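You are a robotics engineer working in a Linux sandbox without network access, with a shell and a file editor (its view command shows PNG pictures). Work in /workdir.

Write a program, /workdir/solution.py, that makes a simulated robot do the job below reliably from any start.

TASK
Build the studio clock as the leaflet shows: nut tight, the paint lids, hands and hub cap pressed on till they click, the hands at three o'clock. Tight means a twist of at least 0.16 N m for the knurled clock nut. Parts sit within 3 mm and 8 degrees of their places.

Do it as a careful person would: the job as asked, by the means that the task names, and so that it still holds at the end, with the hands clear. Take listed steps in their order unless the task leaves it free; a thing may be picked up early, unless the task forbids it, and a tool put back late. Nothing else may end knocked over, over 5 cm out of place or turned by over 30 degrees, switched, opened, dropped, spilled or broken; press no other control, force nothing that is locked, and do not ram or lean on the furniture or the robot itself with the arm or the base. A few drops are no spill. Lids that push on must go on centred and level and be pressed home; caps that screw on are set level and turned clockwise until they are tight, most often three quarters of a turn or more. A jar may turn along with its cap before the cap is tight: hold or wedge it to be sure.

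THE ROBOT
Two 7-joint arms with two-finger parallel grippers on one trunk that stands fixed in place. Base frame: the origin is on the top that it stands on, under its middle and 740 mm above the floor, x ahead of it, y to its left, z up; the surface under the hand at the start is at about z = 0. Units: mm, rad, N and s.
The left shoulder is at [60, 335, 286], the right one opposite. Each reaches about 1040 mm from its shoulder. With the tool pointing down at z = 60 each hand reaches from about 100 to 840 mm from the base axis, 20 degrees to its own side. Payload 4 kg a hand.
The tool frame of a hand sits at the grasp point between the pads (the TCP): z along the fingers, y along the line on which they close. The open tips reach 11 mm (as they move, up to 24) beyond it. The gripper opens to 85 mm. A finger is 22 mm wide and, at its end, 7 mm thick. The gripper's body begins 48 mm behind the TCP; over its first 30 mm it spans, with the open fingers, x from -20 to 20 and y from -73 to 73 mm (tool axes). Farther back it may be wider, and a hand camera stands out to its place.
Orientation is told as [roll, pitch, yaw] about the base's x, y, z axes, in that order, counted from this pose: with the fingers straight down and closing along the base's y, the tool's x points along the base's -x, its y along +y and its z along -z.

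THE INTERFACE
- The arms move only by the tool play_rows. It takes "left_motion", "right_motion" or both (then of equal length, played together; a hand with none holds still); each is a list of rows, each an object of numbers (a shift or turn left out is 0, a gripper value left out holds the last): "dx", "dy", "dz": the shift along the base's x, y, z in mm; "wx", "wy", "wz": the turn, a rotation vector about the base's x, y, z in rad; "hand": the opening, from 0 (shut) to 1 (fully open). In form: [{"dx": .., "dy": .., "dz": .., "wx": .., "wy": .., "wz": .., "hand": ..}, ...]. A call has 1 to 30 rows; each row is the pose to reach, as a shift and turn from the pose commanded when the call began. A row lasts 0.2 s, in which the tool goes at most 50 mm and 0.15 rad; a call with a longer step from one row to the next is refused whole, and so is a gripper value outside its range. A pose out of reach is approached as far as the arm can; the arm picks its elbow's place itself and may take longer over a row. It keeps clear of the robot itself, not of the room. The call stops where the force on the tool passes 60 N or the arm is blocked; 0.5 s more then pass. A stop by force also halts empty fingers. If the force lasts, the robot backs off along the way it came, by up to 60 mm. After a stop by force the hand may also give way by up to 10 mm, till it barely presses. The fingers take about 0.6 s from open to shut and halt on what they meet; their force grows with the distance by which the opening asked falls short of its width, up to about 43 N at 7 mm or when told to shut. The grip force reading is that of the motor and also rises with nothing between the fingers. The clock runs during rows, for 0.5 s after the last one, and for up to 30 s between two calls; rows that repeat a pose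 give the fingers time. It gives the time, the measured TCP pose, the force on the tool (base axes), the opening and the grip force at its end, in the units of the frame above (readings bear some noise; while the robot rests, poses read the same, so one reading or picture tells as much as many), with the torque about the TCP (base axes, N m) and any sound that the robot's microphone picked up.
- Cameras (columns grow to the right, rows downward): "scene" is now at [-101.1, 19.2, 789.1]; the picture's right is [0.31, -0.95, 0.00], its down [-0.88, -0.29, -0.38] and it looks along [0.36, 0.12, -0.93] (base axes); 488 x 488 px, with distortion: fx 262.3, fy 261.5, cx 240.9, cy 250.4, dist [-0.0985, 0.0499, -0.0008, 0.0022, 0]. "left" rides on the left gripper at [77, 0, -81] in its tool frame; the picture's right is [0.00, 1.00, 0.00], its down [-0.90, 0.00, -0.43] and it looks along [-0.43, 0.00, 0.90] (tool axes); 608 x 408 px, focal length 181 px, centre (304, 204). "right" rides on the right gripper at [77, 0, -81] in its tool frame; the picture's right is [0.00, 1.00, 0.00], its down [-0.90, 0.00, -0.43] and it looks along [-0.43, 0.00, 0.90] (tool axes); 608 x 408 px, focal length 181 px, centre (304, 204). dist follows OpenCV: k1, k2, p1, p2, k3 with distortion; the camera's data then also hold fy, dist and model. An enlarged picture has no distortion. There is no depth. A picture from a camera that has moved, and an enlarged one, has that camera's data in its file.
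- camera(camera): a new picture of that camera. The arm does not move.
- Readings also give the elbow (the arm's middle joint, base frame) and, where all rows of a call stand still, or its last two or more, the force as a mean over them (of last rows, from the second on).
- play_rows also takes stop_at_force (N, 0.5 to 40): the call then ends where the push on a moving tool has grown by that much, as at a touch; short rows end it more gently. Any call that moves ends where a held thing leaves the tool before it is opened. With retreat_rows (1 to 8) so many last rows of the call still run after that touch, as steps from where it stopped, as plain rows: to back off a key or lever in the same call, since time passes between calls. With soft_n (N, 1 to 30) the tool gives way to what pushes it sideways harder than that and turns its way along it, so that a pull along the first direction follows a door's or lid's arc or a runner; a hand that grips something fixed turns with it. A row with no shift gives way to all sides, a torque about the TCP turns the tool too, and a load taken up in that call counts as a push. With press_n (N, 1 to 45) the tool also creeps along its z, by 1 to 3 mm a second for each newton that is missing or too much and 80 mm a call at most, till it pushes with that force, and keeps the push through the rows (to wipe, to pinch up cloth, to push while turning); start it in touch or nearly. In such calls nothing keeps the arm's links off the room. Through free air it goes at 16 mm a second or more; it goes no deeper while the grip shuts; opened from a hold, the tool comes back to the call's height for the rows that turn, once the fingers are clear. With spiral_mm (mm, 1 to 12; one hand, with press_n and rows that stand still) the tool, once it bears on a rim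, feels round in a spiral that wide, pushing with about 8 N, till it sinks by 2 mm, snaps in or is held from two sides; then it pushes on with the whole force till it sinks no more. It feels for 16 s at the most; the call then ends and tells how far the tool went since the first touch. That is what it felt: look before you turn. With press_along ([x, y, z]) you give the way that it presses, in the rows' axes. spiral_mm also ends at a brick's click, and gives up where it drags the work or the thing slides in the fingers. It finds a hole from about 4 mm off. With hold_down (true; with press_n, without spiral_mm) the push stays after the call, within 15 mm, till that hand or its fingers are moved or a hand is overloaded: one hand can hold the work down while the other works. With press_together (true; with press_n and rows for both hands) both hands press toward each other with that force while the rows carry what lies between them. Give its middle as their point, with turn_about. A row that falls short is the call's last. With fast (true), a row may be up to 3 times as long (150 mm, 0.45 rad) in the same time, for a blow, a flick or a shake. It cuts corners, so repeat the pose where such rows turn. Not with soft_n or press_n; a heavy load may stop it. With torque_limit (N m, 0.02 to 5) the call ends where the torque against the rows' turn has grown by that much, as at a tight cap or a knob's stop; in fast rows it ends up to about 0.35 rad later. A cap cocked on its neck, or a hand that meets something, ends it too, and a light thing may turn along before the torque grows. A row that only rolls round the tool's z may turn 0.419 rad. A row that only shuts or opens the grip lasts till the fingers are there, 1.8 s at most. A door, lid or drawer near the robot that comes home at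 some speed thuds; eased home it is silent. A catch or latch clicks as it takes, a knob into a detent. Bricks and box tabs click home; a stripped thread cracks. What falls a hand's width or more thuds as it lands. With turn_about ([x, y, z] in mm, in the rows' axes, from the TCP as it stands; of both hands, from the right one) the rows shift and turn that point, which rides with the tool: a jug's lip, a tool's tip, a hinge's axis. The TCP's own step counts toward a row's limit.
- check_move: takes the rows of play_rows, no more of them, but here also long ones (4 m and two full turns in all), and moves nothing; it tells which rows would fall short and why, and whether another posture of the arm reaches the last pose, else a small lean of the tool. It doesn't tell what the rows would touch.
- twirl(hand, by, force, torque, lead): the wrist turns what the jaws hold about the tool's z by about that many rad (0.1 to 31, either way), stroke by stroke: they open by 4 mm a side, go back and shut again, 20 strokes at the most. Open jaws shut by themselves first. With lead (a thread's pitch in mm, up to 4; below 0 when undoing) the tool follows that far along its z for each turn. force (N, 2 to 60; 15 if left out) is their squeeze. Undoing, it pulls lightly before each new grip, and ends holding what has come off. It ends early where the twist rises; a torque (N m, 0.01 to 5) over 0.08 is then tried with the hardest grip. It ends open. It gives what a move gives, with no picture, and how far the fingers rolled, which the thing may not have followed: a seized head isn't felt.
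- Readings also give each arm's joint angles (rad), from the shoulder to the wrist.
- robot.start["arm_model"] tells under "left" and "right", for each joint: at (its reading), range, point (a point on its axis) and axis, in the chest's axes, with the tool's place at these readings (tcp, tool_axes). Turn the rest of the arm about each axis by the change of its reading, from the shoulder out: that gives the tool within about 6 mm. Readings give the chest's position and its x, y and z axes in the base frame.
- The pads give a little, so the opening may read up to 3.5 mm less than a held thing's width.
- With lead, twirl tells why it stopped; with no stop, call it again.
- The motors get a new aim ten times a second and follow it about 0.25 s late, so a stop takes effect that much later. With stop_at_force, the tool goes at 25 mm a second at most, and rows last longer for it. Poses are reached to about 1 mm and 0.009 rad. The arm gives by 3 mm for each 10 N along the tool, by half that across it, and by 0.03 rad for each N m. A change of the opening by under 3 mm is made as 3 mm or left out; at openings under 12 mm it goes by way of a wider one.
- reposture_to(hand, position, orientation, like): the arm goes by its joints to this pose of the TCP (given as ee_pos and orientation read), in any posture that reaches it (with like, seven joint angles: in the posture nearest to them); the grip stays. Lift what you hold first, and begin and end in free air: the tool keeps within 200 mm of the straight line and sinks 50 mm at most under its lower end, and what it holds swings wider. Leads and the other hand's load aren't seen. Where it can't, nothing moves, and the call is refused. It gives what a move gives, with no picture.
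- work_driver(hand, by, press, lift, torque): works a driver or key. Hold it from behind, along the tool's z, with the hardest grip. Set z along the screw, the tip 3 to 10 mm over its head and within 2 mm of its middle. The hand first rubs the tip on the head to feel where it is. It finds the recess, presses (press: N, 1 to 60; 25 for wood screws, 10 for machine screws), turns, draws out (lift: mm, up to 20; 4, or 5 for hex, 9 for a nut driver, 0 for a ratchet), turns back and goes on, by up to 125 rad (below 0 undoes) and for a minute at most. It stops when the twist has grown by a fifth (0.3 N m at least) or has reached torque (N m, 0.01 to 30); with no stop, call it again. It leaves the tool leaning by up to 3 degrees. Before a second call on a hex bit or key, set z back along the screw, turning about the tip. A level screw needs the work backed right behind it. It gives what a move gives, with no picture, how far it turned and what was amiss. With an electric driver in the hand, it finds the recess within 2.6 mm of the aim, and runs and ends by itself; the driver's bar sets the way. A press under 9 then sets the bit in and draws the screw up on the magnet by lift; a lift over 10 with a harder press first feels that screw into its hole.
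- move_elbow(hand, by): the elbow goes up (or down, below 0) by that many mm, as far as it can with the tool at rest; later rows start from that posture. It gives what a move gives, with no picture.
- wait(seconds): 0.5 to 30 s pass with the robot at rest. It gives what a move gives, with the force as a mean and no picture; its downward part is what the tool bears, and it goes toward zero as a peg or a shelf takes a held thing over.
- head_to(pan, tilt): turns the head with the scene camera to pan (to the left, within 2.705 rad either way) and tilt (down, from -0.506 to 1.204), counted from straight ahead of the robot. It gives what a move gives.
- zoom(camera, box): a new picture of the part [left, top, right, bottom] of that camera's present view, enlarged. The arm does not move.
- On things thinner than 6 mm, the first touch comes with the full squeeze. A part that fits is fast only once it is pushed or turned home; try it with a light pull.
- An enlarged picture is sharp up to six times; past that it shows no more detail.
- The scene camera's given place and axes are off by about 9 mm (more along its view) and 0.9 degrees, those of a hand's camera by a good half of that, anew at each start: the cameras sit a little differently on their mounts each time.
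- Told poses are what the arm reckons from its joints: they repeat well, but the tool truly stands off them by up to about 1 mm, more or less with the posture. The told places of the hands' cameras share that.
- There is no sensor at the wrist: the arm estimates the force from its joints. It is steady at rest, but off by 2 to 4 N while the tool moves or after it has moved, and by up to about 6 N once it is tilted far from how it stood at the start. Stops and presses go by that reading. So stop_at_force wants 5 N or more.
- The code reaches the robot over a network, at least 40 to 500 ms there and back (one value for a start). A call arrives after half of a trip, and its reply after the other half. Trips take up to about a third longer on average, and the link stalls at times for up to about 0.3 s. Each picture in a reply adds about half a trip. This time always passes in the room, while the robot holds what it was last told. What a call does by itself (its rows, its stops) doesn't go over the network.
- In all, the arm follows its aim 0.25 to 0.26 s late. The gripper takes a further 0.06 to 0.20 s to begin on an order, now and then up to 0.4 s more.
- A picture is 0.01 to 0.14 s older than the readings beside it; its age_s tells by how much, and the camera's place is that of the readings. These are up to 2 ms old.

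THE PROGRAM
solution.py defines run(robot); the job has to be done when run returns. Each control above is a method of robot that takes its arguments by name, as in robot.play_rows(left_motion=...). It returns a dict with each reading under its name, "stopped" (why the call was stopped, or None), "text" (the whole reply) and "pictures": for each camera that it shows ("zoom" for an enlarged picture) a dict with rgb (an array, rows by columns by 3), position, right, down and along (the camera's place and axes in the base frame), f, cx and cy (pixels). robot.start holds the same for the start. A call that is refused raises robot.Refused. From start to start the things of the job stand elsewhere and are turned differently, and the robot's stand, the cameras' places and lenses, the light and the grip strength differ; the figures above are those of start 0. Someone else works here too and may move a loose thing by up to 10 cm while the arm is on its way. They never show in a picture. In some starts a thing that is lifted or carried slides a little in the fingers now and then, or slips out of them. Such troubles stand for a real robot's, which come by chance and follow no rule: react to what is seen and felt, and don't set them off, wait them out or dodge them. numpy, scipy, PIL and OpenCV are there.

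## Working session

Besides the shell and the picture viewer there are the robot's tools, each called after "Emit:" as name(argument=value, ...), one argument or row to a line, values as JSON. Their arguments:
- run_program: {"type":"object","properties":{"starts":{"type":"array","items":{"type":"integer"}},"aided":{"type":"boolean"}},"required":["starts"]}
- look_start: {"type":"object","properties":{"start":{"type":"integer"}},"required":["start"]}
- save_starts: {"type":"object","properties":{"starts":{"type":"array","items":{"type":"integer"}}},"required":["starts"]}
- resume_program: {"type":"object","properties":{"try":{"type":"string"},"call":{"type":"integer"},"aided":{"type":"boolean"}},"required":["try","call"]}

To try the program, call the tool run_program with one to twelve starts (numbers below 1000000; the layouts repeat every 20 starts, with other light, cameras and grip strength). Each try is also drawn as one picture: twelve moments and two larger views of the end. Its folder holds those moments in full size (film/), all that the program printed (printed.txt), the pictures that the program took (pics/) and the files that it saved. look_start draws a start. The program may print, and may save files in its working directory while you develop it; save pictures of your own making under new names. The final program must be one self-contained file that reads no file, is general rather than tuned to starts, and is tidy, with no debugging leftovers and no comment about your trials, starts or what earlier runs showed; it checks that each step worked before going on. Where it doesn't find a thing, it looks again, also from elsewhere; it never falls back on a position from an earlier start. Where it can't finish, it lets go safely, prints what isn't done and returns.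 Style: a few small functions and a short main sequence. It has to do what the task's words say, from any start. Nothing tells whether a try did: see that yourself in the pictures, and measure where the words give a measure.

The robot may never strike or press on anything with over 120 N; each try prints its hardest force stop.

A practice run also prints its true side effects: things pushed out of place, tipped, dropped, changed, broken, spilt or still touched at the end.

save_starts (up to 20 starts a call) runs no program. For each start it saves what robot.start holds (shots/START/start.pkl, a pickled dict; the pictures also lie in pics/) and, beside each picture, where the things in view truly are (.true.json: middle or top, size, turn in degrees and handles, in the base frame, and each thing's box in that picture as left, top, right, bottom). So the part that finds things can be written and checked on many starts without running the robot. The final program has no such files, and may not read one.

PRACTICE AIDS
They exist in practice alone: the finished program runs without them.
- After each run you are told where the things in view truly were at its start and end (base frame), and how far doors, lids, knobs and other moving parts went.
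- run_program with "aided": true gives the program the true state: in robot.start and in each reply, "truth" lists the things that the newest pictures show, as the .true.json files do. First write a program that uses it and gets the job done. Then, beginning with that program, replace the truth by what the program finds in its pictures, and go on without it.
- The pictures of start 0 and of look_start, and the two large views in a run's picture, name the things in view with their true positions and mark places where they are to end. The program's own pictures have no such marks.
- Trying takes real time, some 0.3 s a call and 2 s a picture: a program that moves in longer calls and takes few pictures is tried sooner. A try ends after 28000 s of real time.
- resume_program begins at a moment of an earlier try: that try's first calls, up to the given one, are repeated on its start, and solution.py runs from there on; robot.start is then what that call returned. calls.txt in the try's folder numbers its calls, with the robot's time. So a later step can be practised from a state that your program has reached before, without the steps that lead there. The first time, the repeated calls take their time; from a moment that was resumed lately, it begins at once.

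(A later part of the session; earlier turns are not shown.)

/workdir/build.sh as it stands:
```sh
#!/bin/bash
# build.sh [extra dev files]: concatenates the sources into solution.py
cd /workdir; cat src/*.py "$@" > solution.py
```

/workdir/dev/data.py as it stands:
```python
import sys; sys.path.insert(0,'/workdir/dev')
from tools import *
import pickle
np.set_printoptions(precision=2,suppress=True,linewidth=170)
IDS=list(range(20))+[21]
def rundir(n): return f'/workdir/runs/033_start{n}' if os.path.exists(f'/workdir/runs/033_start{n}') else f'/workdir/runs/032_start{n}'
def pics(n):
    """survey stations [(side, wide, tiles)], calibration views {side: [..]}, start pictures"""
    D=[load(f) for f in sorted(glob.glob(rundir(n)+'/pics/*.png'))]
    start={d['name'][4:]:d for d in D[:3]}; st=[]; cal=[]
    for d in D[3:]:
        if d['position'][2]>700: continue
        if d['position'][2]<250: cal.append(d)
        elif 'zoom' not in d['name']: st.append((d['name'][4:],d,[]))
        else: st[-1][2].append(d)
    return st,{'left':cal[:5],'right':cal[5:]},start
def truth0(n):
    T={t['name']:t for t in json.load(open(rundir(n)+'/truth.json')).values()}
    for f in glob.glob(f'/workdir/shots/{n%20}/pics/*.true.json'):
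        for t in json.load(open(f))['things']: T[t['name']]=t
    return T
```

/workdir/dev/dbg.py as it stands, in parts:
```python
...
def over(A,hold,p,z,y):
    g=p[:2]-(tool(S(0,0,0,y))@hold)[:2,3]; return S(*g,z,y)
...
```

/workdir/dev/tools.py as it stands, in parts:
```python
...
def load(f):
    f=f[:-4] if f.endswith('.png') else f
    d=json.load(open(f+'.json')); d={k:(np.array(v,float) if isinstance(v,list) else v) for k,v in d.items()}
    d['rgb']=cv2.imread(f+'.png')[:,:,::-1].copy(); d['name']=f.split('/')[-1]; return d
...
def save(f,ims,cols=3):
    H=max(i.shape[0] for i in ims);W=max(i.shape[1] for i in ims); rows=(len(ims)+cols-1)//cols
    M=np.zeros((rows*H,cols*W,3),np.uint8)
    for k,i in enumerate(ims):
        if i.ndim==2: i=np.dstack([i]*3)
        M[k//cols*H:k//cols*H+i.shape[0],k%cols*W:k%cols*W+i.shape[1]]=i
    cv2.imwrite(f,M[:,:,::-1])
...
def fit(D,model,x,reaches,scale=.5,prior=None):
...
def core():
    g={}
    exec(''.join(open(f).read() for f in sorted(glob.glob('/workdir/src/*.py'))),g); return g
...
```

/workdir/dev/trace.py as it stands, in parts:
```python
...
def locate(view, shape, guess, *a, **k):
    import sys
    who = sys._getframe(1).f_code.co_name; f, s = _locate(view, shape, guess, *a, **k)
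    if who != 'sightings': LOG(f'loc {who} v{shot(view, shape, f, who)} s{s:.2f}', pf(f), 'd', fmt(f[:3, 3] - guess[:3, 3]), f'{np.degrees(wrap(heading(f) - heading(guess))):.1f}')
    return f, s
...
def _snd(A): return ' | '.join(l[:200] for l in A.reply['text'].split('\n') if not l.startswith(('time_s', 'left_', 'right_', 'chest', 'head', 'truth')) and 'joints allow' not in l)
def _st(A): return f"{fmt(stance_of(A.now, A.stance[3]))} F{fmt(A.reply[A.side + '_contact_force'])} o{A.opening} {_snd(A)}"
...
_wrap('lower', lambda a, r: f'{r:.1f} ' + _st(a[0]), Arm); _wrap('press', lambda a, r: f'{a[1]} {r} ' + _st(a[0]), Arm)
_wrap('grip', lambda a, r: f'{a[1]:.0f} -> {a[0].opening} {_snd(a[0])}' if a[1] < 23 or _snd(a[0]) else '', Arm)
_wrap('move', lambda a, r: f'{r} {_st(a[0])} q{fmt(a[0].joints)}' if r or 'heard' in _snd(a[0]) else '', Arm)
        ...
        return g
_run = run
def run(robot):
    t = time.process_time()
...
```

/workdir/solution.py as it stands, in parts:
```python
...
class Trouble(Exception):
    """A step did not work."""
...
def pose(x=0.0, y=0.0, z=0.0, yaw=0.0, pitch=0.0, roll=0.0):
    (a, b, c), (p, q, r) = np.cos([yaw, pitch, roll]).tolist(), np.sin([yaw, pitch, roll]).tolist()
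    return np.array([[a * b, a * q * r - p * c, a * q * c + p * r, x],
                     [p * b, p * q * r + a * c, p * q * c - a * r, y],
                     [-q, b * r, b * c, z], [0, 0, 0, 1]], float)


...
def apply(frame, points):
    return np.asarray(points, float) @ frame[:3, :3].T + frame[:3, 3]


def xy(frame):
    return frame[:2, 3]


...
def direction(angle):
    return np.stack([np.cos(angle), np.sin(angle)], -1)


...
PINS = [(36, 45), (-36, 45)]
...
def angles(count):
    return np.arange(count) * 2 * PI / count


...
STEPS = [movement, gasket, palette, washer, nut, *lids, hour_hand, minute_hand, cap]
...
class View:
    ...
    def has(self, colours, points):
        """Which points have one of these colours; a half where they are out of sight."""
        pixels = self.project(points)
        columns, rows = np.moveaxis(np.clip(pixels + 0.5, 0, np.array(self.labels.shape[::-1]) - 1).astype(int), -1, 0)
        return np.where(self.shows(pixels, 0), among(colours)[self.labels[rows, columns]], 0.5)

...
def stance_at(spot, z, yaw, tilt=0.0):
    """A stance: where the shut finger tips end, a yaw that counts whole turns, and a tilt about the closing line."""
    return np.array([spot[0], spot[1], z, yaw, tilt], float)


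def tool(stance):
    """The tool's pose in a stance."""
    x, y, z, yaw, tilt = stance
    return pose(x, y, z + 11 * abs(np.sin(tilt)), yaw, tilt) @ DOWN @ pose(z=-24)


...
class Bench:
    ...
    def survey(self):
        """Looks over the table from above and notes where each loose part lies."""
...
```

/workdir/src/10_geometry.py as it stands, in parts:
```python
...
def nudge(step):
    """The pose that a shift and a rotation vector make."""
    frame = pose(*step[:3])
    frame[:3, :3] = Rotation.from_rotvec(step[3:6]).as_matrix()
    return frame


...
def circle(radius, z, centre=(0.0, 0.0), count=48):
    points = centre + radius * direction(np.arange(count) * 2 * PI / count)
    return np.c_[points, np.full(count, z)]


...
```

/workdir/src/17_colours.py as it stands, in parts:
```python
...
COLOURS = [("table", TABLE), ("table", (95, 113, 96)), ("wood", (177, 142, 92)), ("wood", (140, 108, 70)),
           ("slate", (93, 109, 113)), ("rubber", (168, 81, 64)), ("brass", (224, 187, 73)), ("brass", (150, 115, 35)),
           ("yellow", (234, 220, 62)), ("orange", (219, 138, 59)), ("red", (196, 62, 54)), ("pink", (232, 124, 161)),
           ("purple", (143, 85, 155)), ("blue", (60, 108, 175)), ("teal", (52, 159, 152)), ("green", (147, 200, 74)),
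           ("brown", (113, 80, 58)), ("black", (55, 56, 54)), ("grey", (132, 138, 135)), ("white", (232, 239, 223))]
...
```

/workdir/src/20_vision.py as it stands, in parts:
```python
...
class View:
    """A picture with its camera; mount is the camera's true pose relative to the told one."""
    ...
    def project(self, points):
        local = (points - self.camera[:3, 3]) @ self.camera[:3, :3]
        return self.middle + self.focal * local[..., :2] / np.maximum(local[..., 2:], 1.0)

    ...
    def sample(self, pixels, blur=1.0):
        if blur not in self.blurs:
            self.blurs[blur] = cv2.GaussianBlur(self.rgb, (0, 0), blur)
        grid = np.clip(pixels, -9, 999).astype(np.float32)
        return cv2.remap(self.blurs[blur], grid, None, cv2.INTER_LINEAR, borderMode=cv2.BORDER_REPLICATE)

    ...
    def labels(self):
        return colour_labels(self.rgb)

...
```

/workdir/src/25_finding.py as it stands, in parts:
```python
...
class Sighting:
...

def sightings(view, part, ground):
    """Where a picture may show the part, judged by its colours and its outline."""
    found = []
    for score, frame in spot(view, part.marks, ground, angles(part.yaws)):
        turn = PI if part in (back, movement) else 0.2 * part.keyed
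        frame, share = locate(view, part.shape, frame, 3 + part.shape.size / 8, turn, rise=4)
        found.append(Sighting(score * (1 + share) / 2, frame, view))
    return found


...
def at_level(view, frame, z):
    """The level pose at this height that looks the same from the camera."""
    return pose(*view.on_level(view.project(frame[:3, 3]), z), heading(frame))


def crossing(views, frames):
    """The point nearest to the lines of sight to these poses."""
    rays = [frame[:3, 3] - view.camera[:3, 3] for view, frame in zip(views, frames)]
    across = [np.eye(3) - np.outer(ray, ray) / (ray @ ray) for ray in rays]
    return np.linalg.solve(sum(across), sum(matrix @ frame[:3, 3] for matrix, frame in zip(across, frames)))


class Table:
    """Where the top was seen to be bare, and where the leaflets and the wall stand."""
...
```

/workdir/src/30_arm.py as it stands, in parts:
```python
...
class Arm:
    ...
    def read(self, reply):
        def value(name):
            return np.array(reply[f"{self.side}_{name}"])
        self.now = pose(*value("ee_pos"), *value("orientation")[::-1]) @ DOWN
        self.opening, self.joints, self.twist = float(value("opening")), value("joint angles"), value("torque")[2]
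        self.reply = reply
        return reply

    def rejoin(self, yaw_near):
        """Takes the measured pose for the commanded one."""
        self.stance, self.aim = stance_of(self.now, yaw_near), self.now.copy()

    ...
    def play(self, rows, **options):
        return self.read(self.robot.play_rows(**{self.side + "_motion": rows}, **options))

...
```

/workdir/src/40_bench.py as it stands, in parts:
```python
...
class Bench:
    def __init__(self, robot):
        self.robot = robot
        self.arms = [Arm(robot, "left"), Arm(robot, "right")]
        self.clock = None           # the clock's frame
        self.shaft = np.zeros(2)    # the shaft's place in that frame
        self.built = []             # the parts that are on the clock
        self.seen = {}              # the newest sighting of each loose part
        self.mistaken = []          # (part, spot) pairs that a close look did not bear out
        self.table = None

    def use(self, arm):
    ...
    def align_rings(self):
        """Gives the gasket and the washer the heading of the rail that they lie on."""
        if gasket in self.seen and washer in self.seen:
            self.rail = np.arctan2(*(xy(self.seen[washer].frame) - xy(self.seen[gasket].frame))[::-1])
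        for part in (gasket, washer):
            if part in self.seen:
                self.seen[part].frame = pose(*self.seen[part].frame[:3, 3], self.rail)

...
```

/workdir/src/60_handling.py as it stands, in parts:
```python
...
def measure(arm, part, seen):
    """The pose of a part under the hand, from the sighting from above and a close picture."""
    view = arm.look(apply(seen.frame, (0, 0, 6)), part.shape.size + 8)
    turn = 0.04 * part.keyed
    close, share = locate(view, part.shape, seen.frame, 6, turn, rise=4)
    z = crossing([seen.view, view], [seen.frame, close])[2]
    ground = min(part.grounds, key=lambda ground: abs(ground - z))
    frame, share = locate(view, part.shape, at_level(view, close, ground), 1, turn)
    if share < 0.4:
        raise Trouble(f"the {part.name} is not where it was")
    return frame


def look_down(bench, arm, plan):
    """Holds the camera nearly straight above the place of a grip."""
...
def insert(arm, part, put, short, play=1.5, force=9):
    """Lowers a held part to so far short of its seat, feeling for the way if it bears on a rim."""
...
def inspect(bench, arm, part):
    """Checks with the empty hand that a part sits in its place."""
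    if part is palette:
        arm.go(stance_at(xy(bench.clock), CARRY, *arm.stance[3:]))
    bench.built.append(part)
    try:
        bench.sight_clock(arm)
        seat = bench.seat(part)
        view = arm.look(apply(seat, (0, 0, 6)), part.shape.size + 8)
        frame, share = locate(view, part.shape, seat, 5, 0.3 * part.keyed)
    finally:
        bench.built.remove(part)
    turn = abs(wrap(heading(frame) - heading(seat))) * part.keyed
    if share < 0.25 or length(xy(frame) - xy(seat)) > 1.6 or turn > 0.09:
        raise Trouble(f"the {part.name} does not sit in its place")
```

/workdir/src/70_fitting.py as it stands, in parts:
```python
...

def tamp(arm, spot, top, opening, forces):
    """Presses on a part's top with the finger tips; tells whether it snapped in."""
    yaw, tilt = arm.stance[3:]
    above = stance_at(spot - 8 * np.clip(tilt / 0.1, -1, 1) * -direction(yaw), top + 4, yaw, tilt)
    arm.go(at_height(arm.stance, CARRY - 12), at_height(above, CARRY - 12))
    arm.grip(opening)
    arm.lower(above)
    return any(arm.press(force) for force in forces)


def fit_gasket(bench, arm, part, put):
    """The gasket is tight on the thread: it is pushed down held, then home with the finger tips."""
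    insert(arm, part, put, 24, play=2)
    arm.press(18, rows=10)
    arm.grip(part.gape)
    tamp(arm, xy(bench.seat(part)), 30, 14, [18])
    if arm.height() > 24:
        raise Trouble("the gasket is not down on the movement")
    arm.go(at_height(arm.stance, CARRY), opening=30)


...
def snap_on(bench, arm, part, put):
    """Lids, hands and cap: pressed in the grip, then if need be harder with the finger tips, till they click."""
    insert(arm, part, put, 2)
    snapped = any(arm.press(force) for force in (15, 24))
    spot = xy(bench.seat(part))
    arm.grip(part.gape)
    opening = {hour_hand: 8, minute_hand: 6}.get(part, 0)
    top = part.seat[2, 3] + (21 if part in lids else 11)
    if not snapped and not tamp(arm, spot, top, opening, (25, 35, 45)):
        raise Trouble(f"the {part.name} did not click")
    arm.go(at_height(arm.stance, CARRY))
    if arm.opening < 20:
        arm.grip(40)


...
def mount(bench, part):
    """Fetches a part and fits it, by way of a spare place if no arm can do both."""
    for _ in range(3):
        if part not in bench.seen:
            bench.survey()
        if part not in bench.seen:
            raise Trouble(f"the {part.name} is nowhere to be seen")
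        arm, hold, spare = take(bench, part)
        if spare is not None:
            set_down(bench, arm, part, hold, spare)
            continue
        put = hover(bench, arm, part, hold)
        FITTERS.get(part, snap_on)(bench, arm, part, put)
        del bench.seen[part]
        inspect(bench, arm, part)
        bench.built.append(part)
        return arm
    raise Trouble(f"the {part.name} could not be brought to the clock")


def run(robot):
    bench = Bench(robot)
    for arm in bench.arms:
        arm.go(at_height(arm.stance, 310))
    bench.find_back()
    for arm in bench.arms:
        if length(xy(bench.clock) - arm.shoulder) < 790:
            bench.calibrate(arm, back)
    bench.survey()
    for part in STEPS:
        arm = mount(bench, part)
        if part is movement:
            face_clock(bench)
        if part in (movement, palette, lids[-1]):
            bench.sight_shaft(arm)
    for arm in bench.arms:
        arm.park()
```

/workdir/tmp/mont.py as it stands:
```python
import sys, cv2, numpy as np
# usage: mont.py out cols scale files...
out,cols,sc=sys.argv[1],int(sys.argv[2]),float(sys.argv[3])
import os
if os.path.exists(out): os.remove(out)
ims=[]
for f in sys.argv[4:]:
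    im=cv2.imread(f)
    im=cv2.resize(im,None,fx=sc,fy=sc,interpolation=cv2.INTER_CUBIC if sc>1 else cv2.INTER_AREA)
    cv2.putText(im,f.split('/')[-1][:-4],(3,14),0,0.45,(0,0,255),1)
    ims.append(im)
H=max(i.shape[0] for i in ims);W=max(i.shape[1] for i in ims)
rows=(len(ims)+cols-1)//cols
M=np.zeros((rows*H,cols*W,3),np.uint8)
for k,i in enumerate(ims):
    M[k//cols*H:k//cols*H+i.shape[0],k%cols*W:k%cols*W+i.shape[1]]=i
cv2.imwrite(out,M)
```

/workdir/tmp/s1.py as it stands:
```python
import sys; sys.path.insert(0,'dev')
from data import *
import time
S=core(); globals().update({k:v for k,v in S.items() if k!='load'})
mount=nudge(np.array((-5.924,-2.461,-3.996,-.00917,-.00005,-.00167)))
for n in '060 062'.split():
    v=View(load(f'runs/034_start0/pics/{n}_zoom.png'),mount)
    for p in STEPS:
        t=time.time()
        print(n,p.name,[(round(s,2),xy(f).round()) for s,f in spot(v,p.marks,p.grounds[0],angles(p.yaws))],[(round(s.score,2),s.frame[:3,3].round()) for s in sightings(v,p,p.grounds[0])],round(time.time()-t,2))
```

```bash
cd /workdir && export OMP_NUM_THREADS=1 && cat > tmp/s2.py <<'E'
import sys; sys.path.insert(0,'dev')
from data import *
S=core(); globals().update({k:v for k,v in S.items() if k!='load'})
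mount=nudge(np.array((-5.924,-2.461,-3.996,-.00917,-.00005,-.00167)))
ims=[]
for n in '060 062'.split():
    v=View(load(f'runs/034_start0/pics/{n}_zoom.png'),mount)
    c=v.project(np.array([290.,-10,16])).astype(int)
    sl=np.s_[c[1]-50:c[1]+50,max(c[0]-70,0):c[0]+70]
    pal=np.array([c for _,c in COLOURS],np.uint8)
    ims+=[cv2.resize(v.rgb[sl].astype(np.uint8),None,fx=4,fy=4,interpolation=0),cv2.resize(pal[v.labels[sl]],None,fx=4,fy=4,interpolation=0)]
    for r in (7.5,8.5):
        px=v.project(np.array([289.,-10,17])+circle(r,0,count=8)); print(v.sample(px[None]).round()[0].tolist())
save('tmp/a.png',ims,2)
E
python tmp/s2.py
```

```text
[[250.0, 246.0, 148.0], [252.0, 250.0, 152.0], [255.0, 254.0, 149.0], [254.0, 253.0, 140.0], [254.0, 253.0, 133.0], [254.0, 254.0, 134.0], [254.0, 253.0, 142.0], [244.0, 239.0, 142.0]]
[[255.0, 254.0, 152.0], [255.0, 254.0, 152.0], [254.0, 253.0, 157.0], [242.0, 238.0, 135.0], [244.0, 235.0, 125.0], [247.0, 245.0, 133.0], [254.0, 253.0, 141.0], [254.0, 253.0, 148.0]]
[[247.0, 240.0, 143.0], [252.0, 250.0, 142.0], [254.0, 252.0, 138.0], [254.0, 249.0, 133.0], [253.0, 248.0, 133.0], [254.0, 248.0, 132.0], [254.0, 250.0, 134.0], [242.0, 238.0, 141.0]]
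[[254.0, 253.0, 151.0], [254.0, 254.0, 143.0], [253.0, 251.0, 145.0], [241.0, 235.0, 129.0], [240.0, 229.0, 124.0], [248.0, 241.0, 131.0], [254.0, 248.0, 132.0], [254.0, 253.0, 146.0]]
```

View /workdir/tmp/a.png

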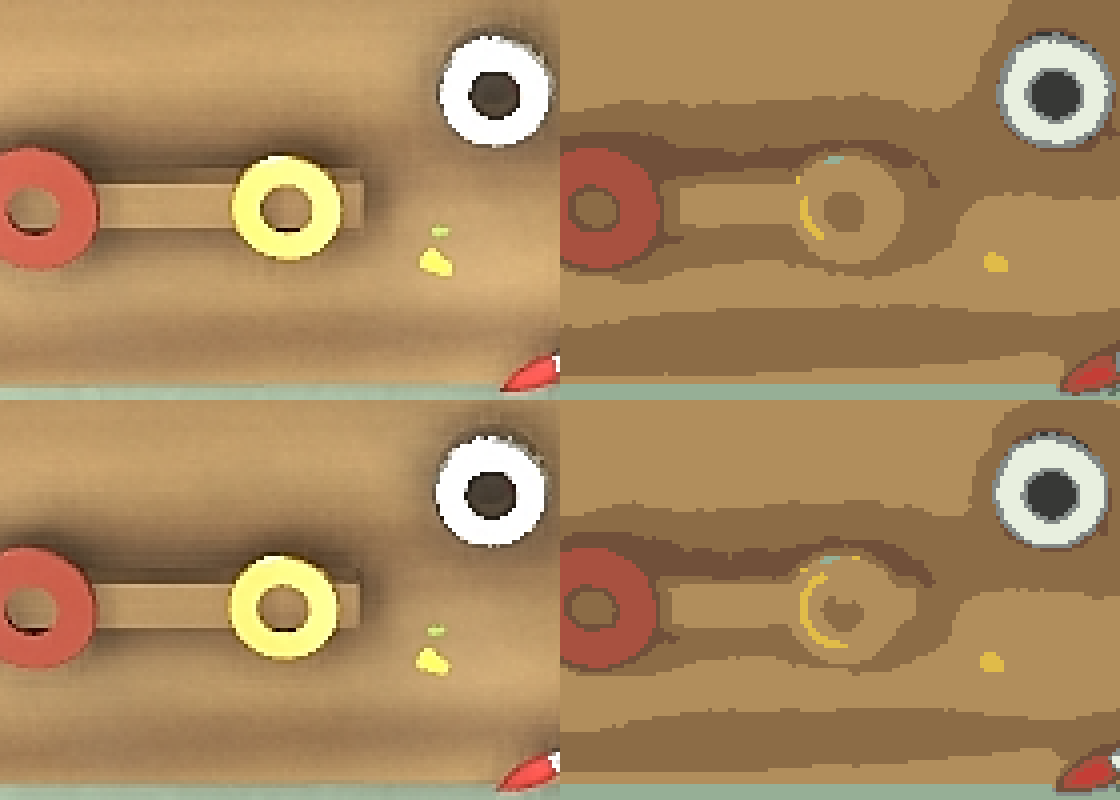

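```bash
cd /workdir && export OMP_NUM_THREADS=1 && python - <<'E'
import re
p='src/17_colours.py'; s=open(p).read()
s=s.replace('''("brass", (150, 115, 35)),
''','''("brass", (150, 115, 35)),
           ("brass", (226, 215, 105)), ("brass", (226, 220, 145)),
''')
open(p,'w').write(s)
p='src/40_bench.py'; s=open(p).read()
s=s.replace("        self.table = None\n","        self.rail = None            # the heading of the rail that the gasket and the washer lie on\n        self.table = None\n")
s=s.replace("            if part in self.seen:\n                self.seen[part].frame = pose","            if part in self.seen and self.rail is not None:\n                self.seen[part].frame = pose")
open(p,'w').write(s)
E
python tmp/s1.py | grep -E "washer|cap|yellow"; ./build.sh dev/trace.py
```

```text
060 washer [(np.float64(1.0), array([290., -10.])), (np.float64(0.31), array([280., -20.])), (np.float64(0.23), array([313., -17.]))] [(np.float64(1.0), array([290., -10.,  16.])), (np.float64(0.21), array([286., -15.,  16.])), (np.float64(0.16), array([309., -14.,  15.]))] 0.05
060 yellow lid [(np.float64(0.57), array([150.,  31.]))] [(np.float64(0.47), array([147.,  33.,   1.]))] 0.01
060 hub cap [(np.float64(0.62), array([319., -26.])), (np.float64(0.5), array([288., -18.])), (np.float64(0.48), array([149.,  99.]))] [(np.float64(0.39), array([323., -30.,   0.])), (np.float64(0.33), array([289., -19.,  -0.])), (np.float64(0.29), array([146.,  94.,   0.]))] 0.05
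062 washer [(np.float64(1.0), array([290., -10.])), (np.float64(0.31), array([281., -21.])), (np.float64(0.27), array([589., 128.]))] [(np.float64(1.0), array([290., -10.,  16.])), (np.float64(0.2), array([286., -15.,  15.])), (np.float64(0.13), array([594., 133.,  16.]))] 0.11
062 yellow lid [(np.float64(0.19), array([591.,  -0.])), (np.float64(0.15), array([600., 130.]))] [(np.float64(0.13), array([593.,  -1.,   1.])), (np.float64(0.09), array([597., 133.,   0.]))] 0.04
062 hub cap [(np.float64(1.0), array([ 487., -100.])), (np.float64(0.62), array([319., -26.])), (np.float64(0.5), array([288., -23.]))] [(np.float64(0.68), array([ 487., -100.,    0.])), (np.float64(0.36), array([323., -30.,  -0.])), (np.float64(0.33), array([289., -19.,  -0.]))] 0.12
```

Emit:
run_program(
  starts=[0],
  aided=true,
)

```text
start 0: the program ran to its end; ended at 288 s after 126 calls; force stops 0; side effects: clock palette is still touched; picture: runs/035_start0/film.png
truly, at the start (base frame, mm): clock back middle [269.0, 181.0, 15.0], turned 96.0 degrees; clock movement middle [465.0, -249.0, 31.0], turned -164.0 degrees; rubber gasket middle [240.0, -10.0, 17.0], turned -90.0 degrees; wooden palette middle [317.0, 469.0, 34.0], turned 17.0 degrees; brass washer middle [290.0, -10.0, 17.0], turned -90.0 degrees; knurled clock nut middle [331.0, 14.0, 13.0], turned 11.0 degrees; yellow paint lid middle [146.0, 33.0, 11.0], turned -41.0 degrees; orange paint lid middle [179.0, -164.0, 11.0], turned 160.0 degrees; red paint lid middle [356.0, -208.0, 11.0], turned 40.0 degrees; pink paint lid middle [365.0, -90.0, 11.0], turned -104.0 degrees; purple paint lid middle [206.0, -248.0, 11.0], turned -165.0 degrees; blue paint lid middle [347.0, -157.0, 11.0],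 turned -76.0 degrees; teal paint lid middle [191.0, 27.0, 11.0], turned -101.0 degrees; green paint lid middle [416.0, -96.0, 11.0], turned -118.0 degrees; brown paint lid middle [217.0, -116.0, 11.0], turned -62.0 degrees; black paint lid middle [417.0, -161.0, 11.0], turned -83.0 degrees
truly, at the end (base frame, mm): clock back middle [269.0, 181.0, 15.0], turned 19.0 degrees; clock movement middle [267.0, 186.0, 35.0], turned 18.0 degrees; rubber gasket middle [268.0, 182.0, 21.0], turned -176.0 degrees; wooden palette middle [323.0, 469.0, 34.0], turned 16.0 degrees; brass washer middle [290.0, -10.0, 17.0], turned -90.0 degrees; knurled clock nut middle [331.0, 14.0, 13.0], turned 11.0 degrees; yellow paint lid middle [146.0, 33.0, 11.0], turned -41.0 degrees; orange paint lid middle [179.0, -164.0, 11.0], turned 160.0 degrees; red paint lid middle [356.0, -208.0, 11.0], turned 40.0 degrees; pink paint lid middle [365.0, -90.0, 11.0], turned -104.0 degrees; purple paint lid middle [206.0, -248.0, 11.0], turned -165.0 degrees; blue paint lid middle [347.0, -157.0, 11.0], turned -76.0 degrees; teal paint lid middle [191.0, 27.0, 11.0], turned -101.0 degrees; green paint lid middle [416.0, -96.0, 11.0], turned -118.0 degrees; brown paint lid middle [217.0, -116.0, 11.0], turned -62.0 degrees; black paint lid middle [417.0, -161.0, 11.0], turned -83.0 degrees
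#126 take: the palette is not between the fingers
CRASH   File "solution.py", line 1325, in g
    try: r = f(*a, **k)
             ~^^^^^^^^^
  File "solution.py", line 1061, in take
    raise Trouble(f"the {part.name} is not between the fingers")
<run_path>.Trouble: the palette is not between the fingers

built 2 cpu 38
```

```bash
cd /workdir && sed -n '19,$p' runs/035_start0/log.txt | cut -c1-260 | grep -v "^ *\(File\|try\|~\|raise\)"; R=runs/035_start0; python tmp/mont.py tmp/a.png 4 0.6 $(ls $R/v*.jpg | tail -n +11)
```

```text
  survey  #31 t86
   swing right [ 212.19 -726.46]
   swing left [422.82 478.05]
   swing left [212.19 726.46]
   swing right [330. 81.45]
   swing right [ 441.74 -255.18]
 survey washer 1.00[289. -10.] gasket 1.00[240. -9.] palette 1.00[351. 478.] nut 0.94[330. 15.] minute 0.93[431. 14.] teal 0.85[191. 27.] brown 0.89[ 217. -116.] movement 0.93[ 463. -244.] hour 0.83[375. -33.] grey 0.83[ 322. -256.] black 0.80[ 416. -160.] pin
 mount movement #53 t136
  take movement #53 t136
    swing right [ 380. -335.]
   choose 0.2 right [ 462.68 -243.8  0.72 -1.29 0. ] [268.49 181.45 4. -3.04 0. ] spare None
   refind True 0.88 [ 462.93 -244.06 -0.26 -164.1  0. ]
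   choose 0.1 right [ 462.93 -244.06 -0.26 -1.29 0. ] [268.49 181.45 4. -3.04 0. ] spare None
   loc measure v11 s0.81 [ 463.42 -244.51 -1.43 -164.05 0. ] d [ 0.49 -0.45 -1.17] 0.0
   crossing [ 463.07 -244.02 -0.36]
   loc measure v12 s0.62 [ 463.27 -243.95 0. -164.14 0. ] d [ 0.12 -0.16 0. ] -0.1
   lower 0.2 [ 463.33 -244.02 0.17 -1.29 0. ] F[-1.2 -1. 3.3] o69.4 
   grip 0 -> 56.1 
  hover right movement #64 t167
   loc check_hold v13 s0.47 [268.08 181.29 75.4 95.87 0.11] d [-0.47 0.1 -0. ] -0.0
   loc sight_clock v14 s0.99 [268.57 181.7 0.14 95.96 0.22] d [0.08 0.24 0.14] 0.2
  insert right movement #68 t174
   lower -0.2 [269.42 181.86 4.45 -3.04 0.01] F[ 0.3 -1. 3. ] o56.1 
  inspect right movement #72 t184
   loc sight_clock v15 s0.99 [268.67 181.75 0.07 95.88 0.21] d [ 0.1 0.05 -0.07] -0.1
   loc inspect v16 s0.64 [269.26 181.91 4.07 95.75 0. ] d [0.59 0.16 0. ] -0.1
 face_clock  #74 t184
  best_clock_pose [268.67 181.75 0.07 95.88 0. ] -> [268.67 181.75 0. 15.88 0. ]
  loc sight_clock v17 s0.96 [268.51 181.6 -0.3 95.7 0.16] d [-0.16 -0.15 -0.37] -0.2
  lower 0.1 [268.01 181.34 4.76 0.1 0. ] F[ 0.6 -0.2 2.7] o64.9 
  grip 0 -> 56.1 
  loc sight_clock v18 s1.00 [268.34 181.67 0.09 18.96 0.06] d [-0.51 0.37 0.09] 2.7
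  sight_shaft right #84 t209
   loc sight_clock v19 s0.97 [268.53 181.6 -0.09 18.94 0.03] d [ 0.19 -0.07 -0.18] -0.0
   loc sight_shaft v20 s0.84 [268.58 181.86 3.91 18.94 0. ] d [0.05 0.25 0. ] 0.0
 sight_shaft [0.13 0.22]
 mount gasket #87 t211
  take gasket #87 t211
   choose 0.2 right [239.65 -9.41 12.14 -0.01 0. ] [268.58 181.86 15.41 -1.5 0. ] spare None
   refind True 0.98 [239.75 -9.57 17.81 -0.37 0. ]
   choose 0.1 right [239.75 -9.57 13.31 -0.01 0. ] [268.58 181.86 15.41 -1.5 0. ] spare None
   loc measure v21 s0.72 [239.64 -9.32 15.26 -0.37 0. ] d [-0.11 0.25 -2.54] 0.0
   crossing [239.76 -9.4 15.06]
   loc measure v22 s0.72 [239.18 -9.37 16. -0.37 0. ] d [-0.02 -0.02 0. ] 0.0
   lower 0.0 [239.03 -9.6 11.52 -0.  0.01] F[-1.3 -0.7 2.3] o41.5 
   grip 22 -> 22.8 stopped in row 1 (right hand): the held thing left the tool; the commanded pose is now the measured one
  hover right gasket #96 t228
   loc check_hold v23 s0.39 [267.61 180.78 80. -85.91 0.44] d [-0.84 -0.98 0. ] 0.0
   loc sight_clock v24 s0.99 [268.26 181.56 0. 19.08 0.06] d [-0.27 -0.05 0.09] 0.1
  insert right gasket #99 t232
   lower 0.6 [268.55 181.79 40.27 -1.5 0.01] F[-0.3 0.2 2.4] o26.9 
  press 18 False [268.4 183.29 19.55 -1.51 0.03] F[-0.3 -1.5 14.6] o26.9 
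  tamp right #103 t243
   move fell short [267.7 177.46 71.16 -1.51 0.03] F[-0.8 -0.1 1.1] o36.4  q[ 0.88 0.82 -0.53 1.45 0.45 0.96 0.12]
   grip 14 -> 13.6 
   lower -0.6 [268.8 179.36 33.36 -1.51 0.03] F[0.7 0.3 1.6] o13.6 
   press 18 False [269.3 180.03 21.79 -1.51 0.06] F[ 0.2 -4. 17.9] o13.6 
  move fell short [268.16 177.76 81.07 -1.51 0.06] F[ 0.3 -1.7 -0.5] o29.6  q[ 0.86 0.8 -0.54 1.47 0.44 0.94 0.13]
  inspect right gasket #110 t255
   loc sight_clock v25 s1.00 [268.24 181.47 0.03 18.99 0.08] d [-0.02 -0.08 0.02] -0.1
   loc inspect v26 s0.56 [268.17 182.23 20.03 18.99 0. ] d [-0.12 0.51 0. ] 0.0
 mount palette #112 t255
  take palette #112 t255
    swing right [ 212.19 -726.46]
    swing left [380. 335.]
   choose 1.6 left [283.21 456.94 25.02 3.44 -0.2 ] [201.34 158.57 17.03 3.47 -0.2 ] spare None
   refind True 0.66 [350.95 479.98 28.66 -12.68 0. ]
   choose 1.1 left [281.9 495.52 24.16 2.92 -0.2 ] [201.34 158.57 17.03 3.47 -0.2 ] spare None
   loc measure v27 s0.91 [350.45 479.6 28.48 -12.74 0. ] d [-0.5 -0.38 -0.18] -0.1
   crossing [350.72 479.79 28.79]
   loc measure v28 s0.58 [351.23 480.08 30. -12.77 0. ] d [0.47 0.61 0. ] -0.0
   lower -0.0 [282.58 495.68 25.48 2.92 -0.2 ] F[-0.5 -0.8 0.8] o73.1 
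   grip 0 -> 55.1 
   !! TROUBLE the palette is not between the fingers
 Traceback (most recent call last):
<run_path>.Trouble: the palette is not between the fingers
```

View /workdir/tmp/a.png

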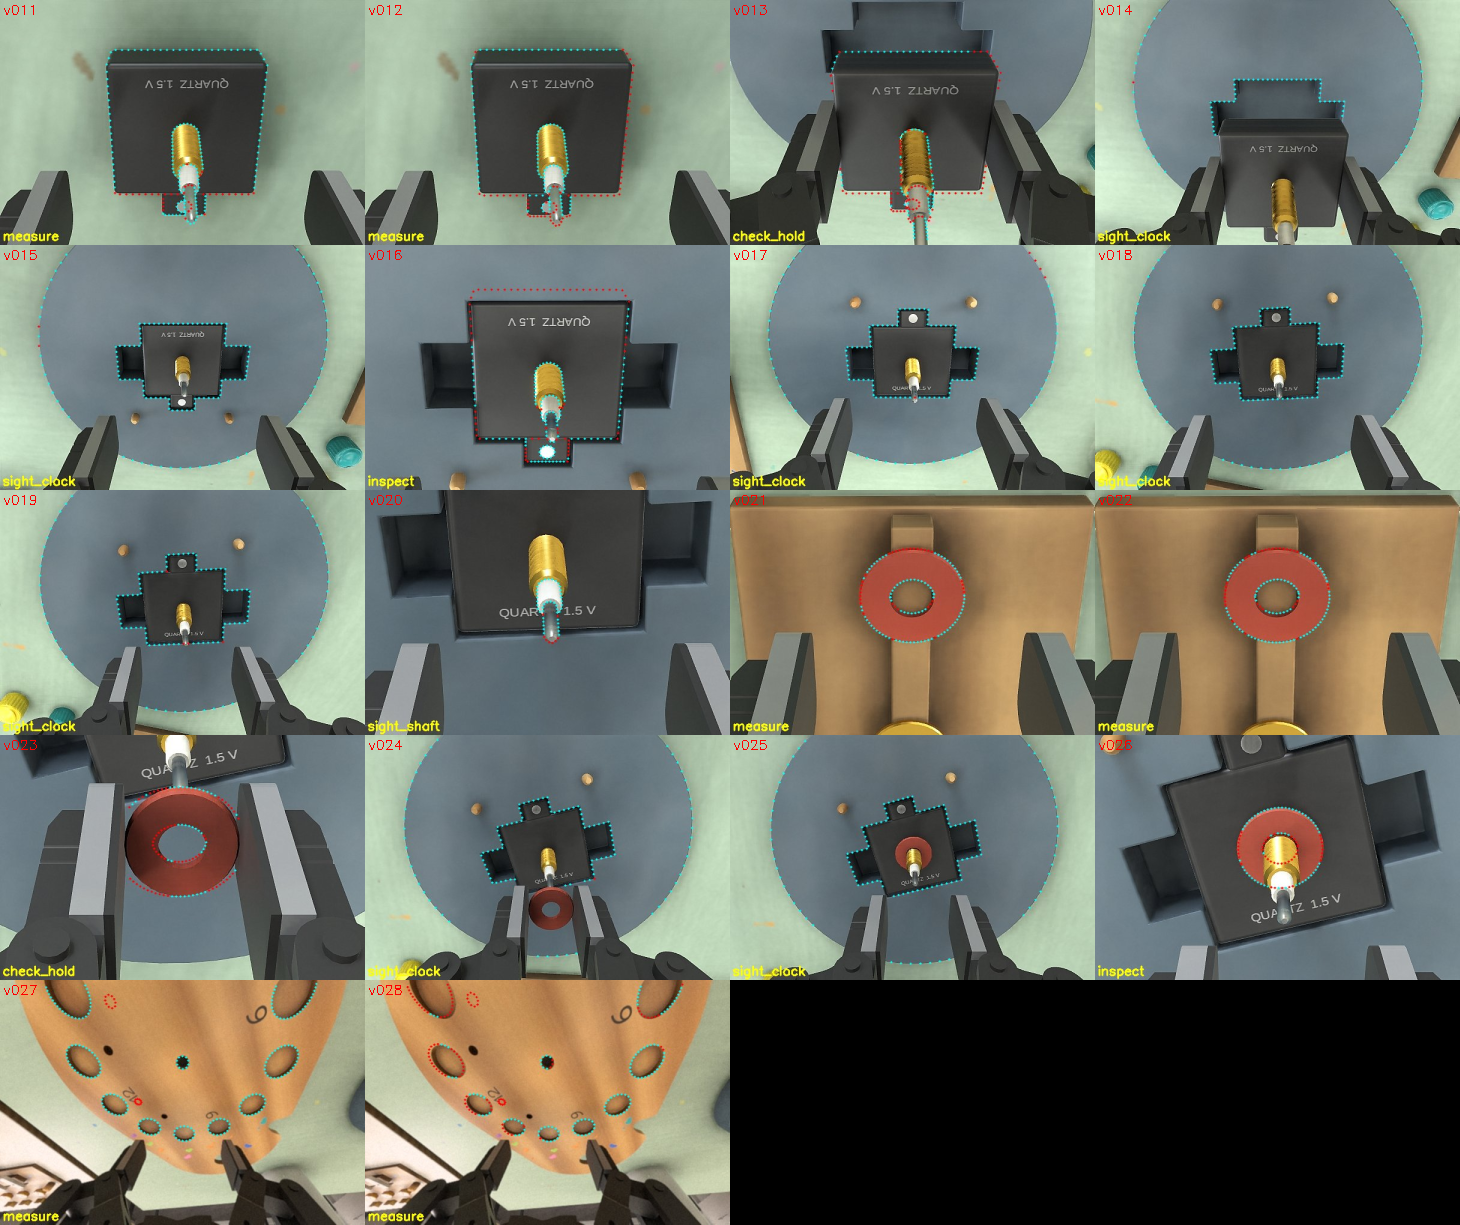

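```bash
cd /workdir && export OMP_NUM_THREADS=1 && python - <<'E'
def sub(p,a,b,n=1):
    s=open(p).read(); assert s.count(a)>=1,(p,a); open(p,'w').write(s.replace(a,b) if n==0 else s.replace(a,b,n))
sub('src/25_finding.py','''        found.append(Sighting(score * (1 + share) / 2, frame, view))
''','''        if part is palette:
            frame = max((frame @ pose(yaw=yaw) for yaw in angles(12)), key=lambda trial: pin_holes(view, trial) + fit(view, part.marks, trial))
        found.append(Sighting(score * (1 + share) / 2, frame, view))
''')
sub('src/25_finding.py','''def sightings(view''','''def fit(view, marks, frame):
    return np.prod([view.has(colours, apply(frame, points)).mean() for colours, points in marks])


def pin_holes(view, frame):
    """How much darker a palette in this pose is where its pin holes should be."""
    tones = [view.sample(view.project(apply(frame, [circle(radius, 8, pin, 12) for pin in PINS]))).mean() for radius in (1.5, 7)]
    return 1 - tones[0] / tones[1]


def sightings(view''')
sub('src/60_handling.py','''    z = crossing([seen.view, view], [seen.frame, close])[2]
    ground = min(part.grounds, key=lambda ground: abs(ground - z))
    frame, share = locate(view, part.shape, at_level(view, close, ground), 1, turn)
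    if share < 0.4:
        raise Trouble(f"the {part.name} is not where it was")
    return frame
''','''    if share < 0.4:
        raise Trouble(f"the {part.name} is not where it was")
    z = crossing([seen.view, view], [seen.frame, close])[2]
    ground = min(part.grounds, key=lambda ground: abs(ground - z))
    return at_level(view, close, np.clip(z, ground - 1.3, ground + 1.3))
''')
sub('src/70_fitting.py','''def tamp(arm, spot, top, opening, forces):
    """Presses on a part's top with the finger tips; tells whether it snapped in."""
    yaw, tilt = arm.stance[3:]
    above = stance_at(spot - 8 * np.clip(tilt / 0.1, -1, 1) * -direction(yaw), top + 4, yaw, tilt)
''','''def tamp(arm, put, spot, top, opening, forces):
    """Presses on a part's top with the finger tips; tells whether it snapped in."""
    yaw, tilt = put[3:]
    above = stance_at(spot - 8 * np.sign(tilt) * (abs(tilt) > 0.05) * direction(yaw), top + 4, yaw, tilt)
''')
sub('src/70_fitting.py','tamp(arm, xy(','tamp(arm, put, xy(')
sub('src/70_fitting.py','not tamp(arm, spot','not tamp(arm, put, spot')
sub('dev/trace.py',"""f'{a[1]:.0f} -> {a[0].opening} {_snd(a[0])}' if a[1] < 23 or _snd(a[0]) else ''""","""f'{a[1]:.0f} -> {_st(a[0])}'""")
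s=open('dev/trace.py').read()
s=s.replace("_run = run\n",'''def _dump(B):
    def vw(v): return dict(png=cv2.imencode('.png', v.rgb.astype(np.uint8))[1], d={k: x for k, x in v.__dict__.items() if k in ('focal', 'middle', 'told', 'camera', 'blockers')})
    views = {id(s.view): vw(s.view) for s in B.seen.values() if s.view is not None}
    D = dict(arms=[{k: x for k, x in A.__dict__.items() if k not in ('robot', 'reply')} for A in B.arms], views=views,
             seen={p.name: (s.score, s.frame, id(s.view)) for p, s in B.seen.items()}, built=[p.name for p in B.built], table=B.table.__dict__,
             rest={k: x for k, x in B.__dict__.items() if k not in ('robot', 'arms', 'seen', 'built', 'table', 'mistaken')}, calls=_calls[0])
    pickle.dump(D, open(f'state{_calls[0]}.pkl', 'wb'))
def _load(B, path):
    D = pickle.load(open(path, 'rb')); P = {p.name: p for p in STEPS}; V = {}
    for k, v in D['views'].items():
        V[k] = View.__new__(View); V[k].__dict__.update(v['d'], blurs={}, rgb=cv2.imdecode(v['png'], 1).astype(np.float32))
    for A, d in zip(B.arms, D['arms']): A.__dict__.update(d)
    B.__dict__.update(D['rest']); B.seen = {P[n]: Sighting(s, f, V.get(v)) for n, (s, f, v) in D['seen'].items()}; B.built = [P[n] for n in D['built']]
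    B.table = Table.__new__(Table); B.table.__dict__.update(D['table']); _calls[0] = D['calls']
_mount = mount
def mount(B, part): _dump(B); return _mount(B, part)
_prepare = prepare
def prepare(B): _load(B, RESUME) if 'RESUME' in globals() else _prepare(B)
_run = run
''')
open('dev/trace.py','w').write(s)
sub('src/70_fitting.py','''def run(robot):
    bench = Bench(robot)
    for arm in bench.arms:''','''def prepare(bench):
    """Finds the back, calibrates the hands' cameras on it and looks the table over."""
    for arm in bench.arms:''')
sub('src/70_fitting.py','''    bench.survey()
    for part in STEPS:
''','''    bench.survey()


def run(robot):
    bench = Bench(robot)
    prepare(bench)
    for part in STEPS[len(bench.built):]:
''')
open('rs.sh','w').write('''#!/bin/bash
# rs.sh RUN CALL : builds solution.py to resume from runs/RUN/stateCALL.pkl
cd /workdir; echo "RESUME = '/workdir/runs/$1/state$2.pkl'" > tmp/resume.py; shift; shift; ./build.sh dev/trace.py tmp/resume.py "$@"
''')
E
chmod +x rs.sh; python - <<'E'
import sys; sys.path.insert(0,'/workdir/dev')
from data import *
S=core(); globals().update({k:v for k,v in S.items() if k!='load'})
# corner offset sign check: lowest corner of a tilted shut finger
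T=tool(stance_at((0,0),0,0,0.2)); P=apply(T,[(11,0,24),(-11,0,24)]); print(P)
E
./build.sh dev/trace.py
```

```text
[[-10.78   0.     4.37]
 [ 10.78   0.     0.  ]]
```

```bash
cd /workdir && ./build.sh dev/trace.py && python -c "import ast;ast.parse(open('solution.py').read())" && grep -n "def pin_holes\|def prepare\|def tamp" solution.py
```

```text
466:def pin_holes(view, frame):
1158:def tamp(arm, put, spot, top, opening, forces):
1291:def prepare(bench):
1391:def prepare(B): _load(B, RESUME) if 'RESUME' in globals() else _prepare(B)
```

Emit:
run_program(
  starts=[0],
  aided=true,
)

```text
start 0: the program ran to its end; ended at 233 s after 96 calls; force stops 0; side effects: clock gasket is still touched; picture: runs/036_start0/film.png
truly, at the start (base frame, mm): clock back middle [269.0, 181.0, 15.0], turned 96.0 degrees; clock movement middle [465.0, -249.0, 31.0], turned -164.0 degrees; rubber gasket middle [240.0, -10.0, 17.0], turned -90.0 degrees; wooden palette middle [317.0, 469.0, 34.0], turned 17.0 degrees; brass washer middle [290.0, -10.0, 17.0], turned -90.0 degrees; knurled clock nut middle [331.0, 14.0, 13.0], turned 11.0 degrees; yellow paint lid middle [146.0, 33.0, 11.0], turned -41.0 degrees; orange paint lid middle [179.0, -164.0, 11.0], turned 160.0 degrees; red paint lid middle [356.0, -208.0, 11.0], turned 40.0 degrees; pink paint lid middle [365.0, -90.0, 11.0], turned -104.0 degrees; purple paint lid middle [206.0, -248.0, 11.0], turned -165.0 degrees; blue paint lid middle [347.0, -157.0, 11.0], turned -76.0 degrees; teal paint lid middle [191.0, 27.0, 11.0], turned -101.0 degrees; green paint lid middle [416.0, -96.0, 11.0], turned -118.0 degrees; brown paint lid middle [217.0, -116.0, 11.0], turned -62.0 degrees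; black paint lid middle [417.0, -161.0, 11.0], turned -83.0 degrees
truly, at the end (base frame, mm): clock back middle [268.0, 181.0, 15.0], turned 19.0 degrees; clock movement middle [266.0, 186.0, 35.0], turned 18.0 degrees; rubber gasket middle [240.0, -10.0, 17.0], turned -90.0 degrees; wooden palette middle [317.0, 469.0, 34.0], turned 17.0 degrees; brass washer middle [290.0, -10.0, 17.0], turned -90.0 degrees; knurled clock nut middle [331.0, 14.0, 13.0], turned 11.0 degrees; yellow paint lid middle [146.0, 33.0, 11.0], turned -41.0 degrees; orange paint lid middle [179.0, -164.0, 11.0], turned 160.0 degrees; red paint lid middle [356.0, -208.0, 11.0], turned 40.0 degrees; pink paint lid middle [365.0, -90.0, 11.0], turned -104.0 degrees; purple paint lid middle [206.0, -248.0, 11.0], turned -165.0 degrees; blue paint lid middle [347.0, -157.0, 11.0], turned -76.0 degrees; teal paint lid middle [191.0, 27.0, 11.0], turned -101.0 degrees; green paint lid middle [416.0, -96.0, 11.0], turned -118.0 degrees; brown paint lid middle [217.0, -116.0, 11.0], turned -62.0 degrees; black paint lid middle [417.0, -161.0, 11.0], turned -83.0 degrees
#96 take: the gasket is not between the fingers
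CRASH   File "solution.py", line 1341, in g
    try: r = f(*a, **k)
             ~^^^^^^^^^
  File "solution.py", line 1072, in take
    raise Trouble(f"the {part.name} is not between the fingers")
<run_path>.Trouble: the gasket is not between the fingers

built 1 cpu 42
```

```bash
cd /workdir && cat > lg.sh <<'E'
#!/bin/bash
# lg.sh RUN [from pattern] [max lines]: the log of a run from the first match on
cd /workdir; sed -n "/${2:-mount}/,\$p" runs/$1/log.txt | grep -v "^ *\(File\|try\|~\|raise\|swing\|Trace\)" | sed 's/; the commanded pose is now the measured one//; s/\. /  /g; s/  */ /g' | cut -c1-${4:-190} | head -${3:-200}
E
chmod +x lg.sh; ./lg.sh 036_start0 "mount gasket"
```

```text
 mount gasket #87 t216
 take gasket #87 t216
 choose 0.2 right [239.05 -9.73 11.64 0 0 ] [268.09 181.8 15.34 -1.5 0 ] spare None
 refind True 1.00 [239.67 -9.73 16.95 0.07 0 ]
 choose 0.1 right [239.67 -9.73 12.45 0 0 ] [268.09 181.8 15.34 -1.5 0 ] spare None
 loc measure v20 s0.75 [239.31 -9.38 15.56 0.07 0 ] d [-0.36 0.35 -1.39] 0.0
 crossing [239.68 -9.51 14.95]
 lower 0.2 [239.33 -9.4 10.67 0 0 ] F[ 0.5 -0.2 2.2] o41.5 
 grip 22 -> [239.13 -9.32 10.07 0 0 ] F[-1.1 -0.6 3.5] o25.2 stopped in row 1 (right hand): the held thing left the tool
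 !! TROUBLE the gasket is not between the fingers
 arm = mount(bench, part)
 def mount(B, part): _dump(B); return _mount(B, part)
 arm, hold, spare = take(bench, part)
<run_path>.Trouble: the gasket is not between the fingers
```

```bash
cd /workdir && cat > tmp/ed.py <<'E'
def sub(p,a,b,n=1):
    p=p if '/' in p else __import__('glob').glob(f'/workdir/src/{p}*')[0]
    s=open(p).read(); assert s.count(a)>=1,(p,a); open(p,'w').write(s.replace(a,b) if n==0 else s.replace(a,b,n))
E
python - <<'E'
import sys; sys.path.insert(0,'/workdir/tmp')
from ed import sub
sub('30','''        self.play([{"hand": opening / 85}])
''','''        for _ in range(3):
            if not self.play([{"hand": opening / 85}])["stopped"]:
                return
            self.rejoin(self.stance[3])
''')
E
./rs.sh 036_start0 87
```

```text
(no output)
```

Emit:
resume_program(
  try="036_start0",
  call=87,
  aided=true,
)

```text
start 0: the program ran to its end; ended at 294 s after 41 calls; force stops 0; side effects: clock palette is still touched; picture: runs/037_start0/film.png
truly, at the start (base frame, mm): clock back middle [269.0, 181.0, 15.0], turned 96.0 degrees; clock movement middle [465.0, -249.0, 31.0], turned -164.0 degrees; rubber gasket middle [240.0, -10.0, 17.0], turned -90.0 degrees; wooden palette middle [317.0, 469.0, 34.0], turned 17.0 degrees; brass washer middle [290.0, -10.0, 17.0], turned -90.0 degrees; knurled clock nut middle [331.0, 14.0, 13.0], turned 11.0 degrees; yellow paint lid middle [146.0, 33.0, 11.0], turned -41.0 degrees; orange paint lid middle [179.0, -164.0, 11.0], turned 160.0 degrees; red paint lid middle [356.0, -208.0, 11.0], turned 40.0 degrees; pink paint lid middle [365.0, -90.0, 11.0], turned -104.0 degrees; purple paint lid middle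 [206.0, -248.0, 11.0], turned -165.0 degrees; blue paint lid middle [347.0, -157.0, 11.0], turned -76.0 degrees; teal paint lid middle [191.0, 27.0, 11.0], turned -101.0 degrees; green paint lid middle [416.0, -96.0, 11.0], turned -118.0 degrees; brown paint lid middle [217.0, -116.0, 11.0], turned -62.0 degrees; black paint lid middle [417.0, -161.0, 11.0], turned -83.0 degrees
truly, at the end (base frame, mm): clock back middle [268.0, 181.0, 15.0], turned 19.0 degrees; clock movement middle [266.0, 186.0, 35.0], turned 18.0 degrees; rubber gasket middle [268.0, 182.0, 22.0], turned 180.0 degrees; wooden palette middle [321.0, 471.0, 34.0], turned 17.0 degrees; brass washer middle [290.0, -10.0, 17.0], turned -90.0 degrees; knurled clock nut middle [331.0, 14.0, 13.0], turned 11.0 degrees; yellow paint lid middle [146.0, 33.0, 11.0], turned -41.0 degrees; orange paint lid middle [179.0, -164.0, 11.0], turned 160.0 degrees; red paint lid middle [356.0, -208.0, 11.0], turned 40.0 degrees; pink paint lid middle [365.0, -90.0, 11.0], turned -104.0 degrees; purple paint lid middle [206.0, -248.0, 11.0], turned -165.0 degrees; blue paint lid middle [347.0, -157.0, 11.0], turned -76.0 degrees; teal paint lid middle [191.0, 27.0, 11.0], turned -101.0 degrees; green paint lid middle [416.0, -96.0, 11.0], turned -118.0 degrees; brown paint lid middle [217.0, -116.0, 11.0], turned -62.0 degrees; black paint lid middle [417.0, -161.0, 11.0], turned -83.0 degrees
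#128 take: the palette is not between the fingers
CRASH   File "solution.py", line 1344, in g
    try: r = f(*a, **k)
             ~^^^^^^^^^
  File "solution.py", line 1075, in take
    raise Trouble(f"the {part.name} is not between the fingers")
<run_path>.Trouble: the palette is not between the fingers

built 2 cpu 2
```

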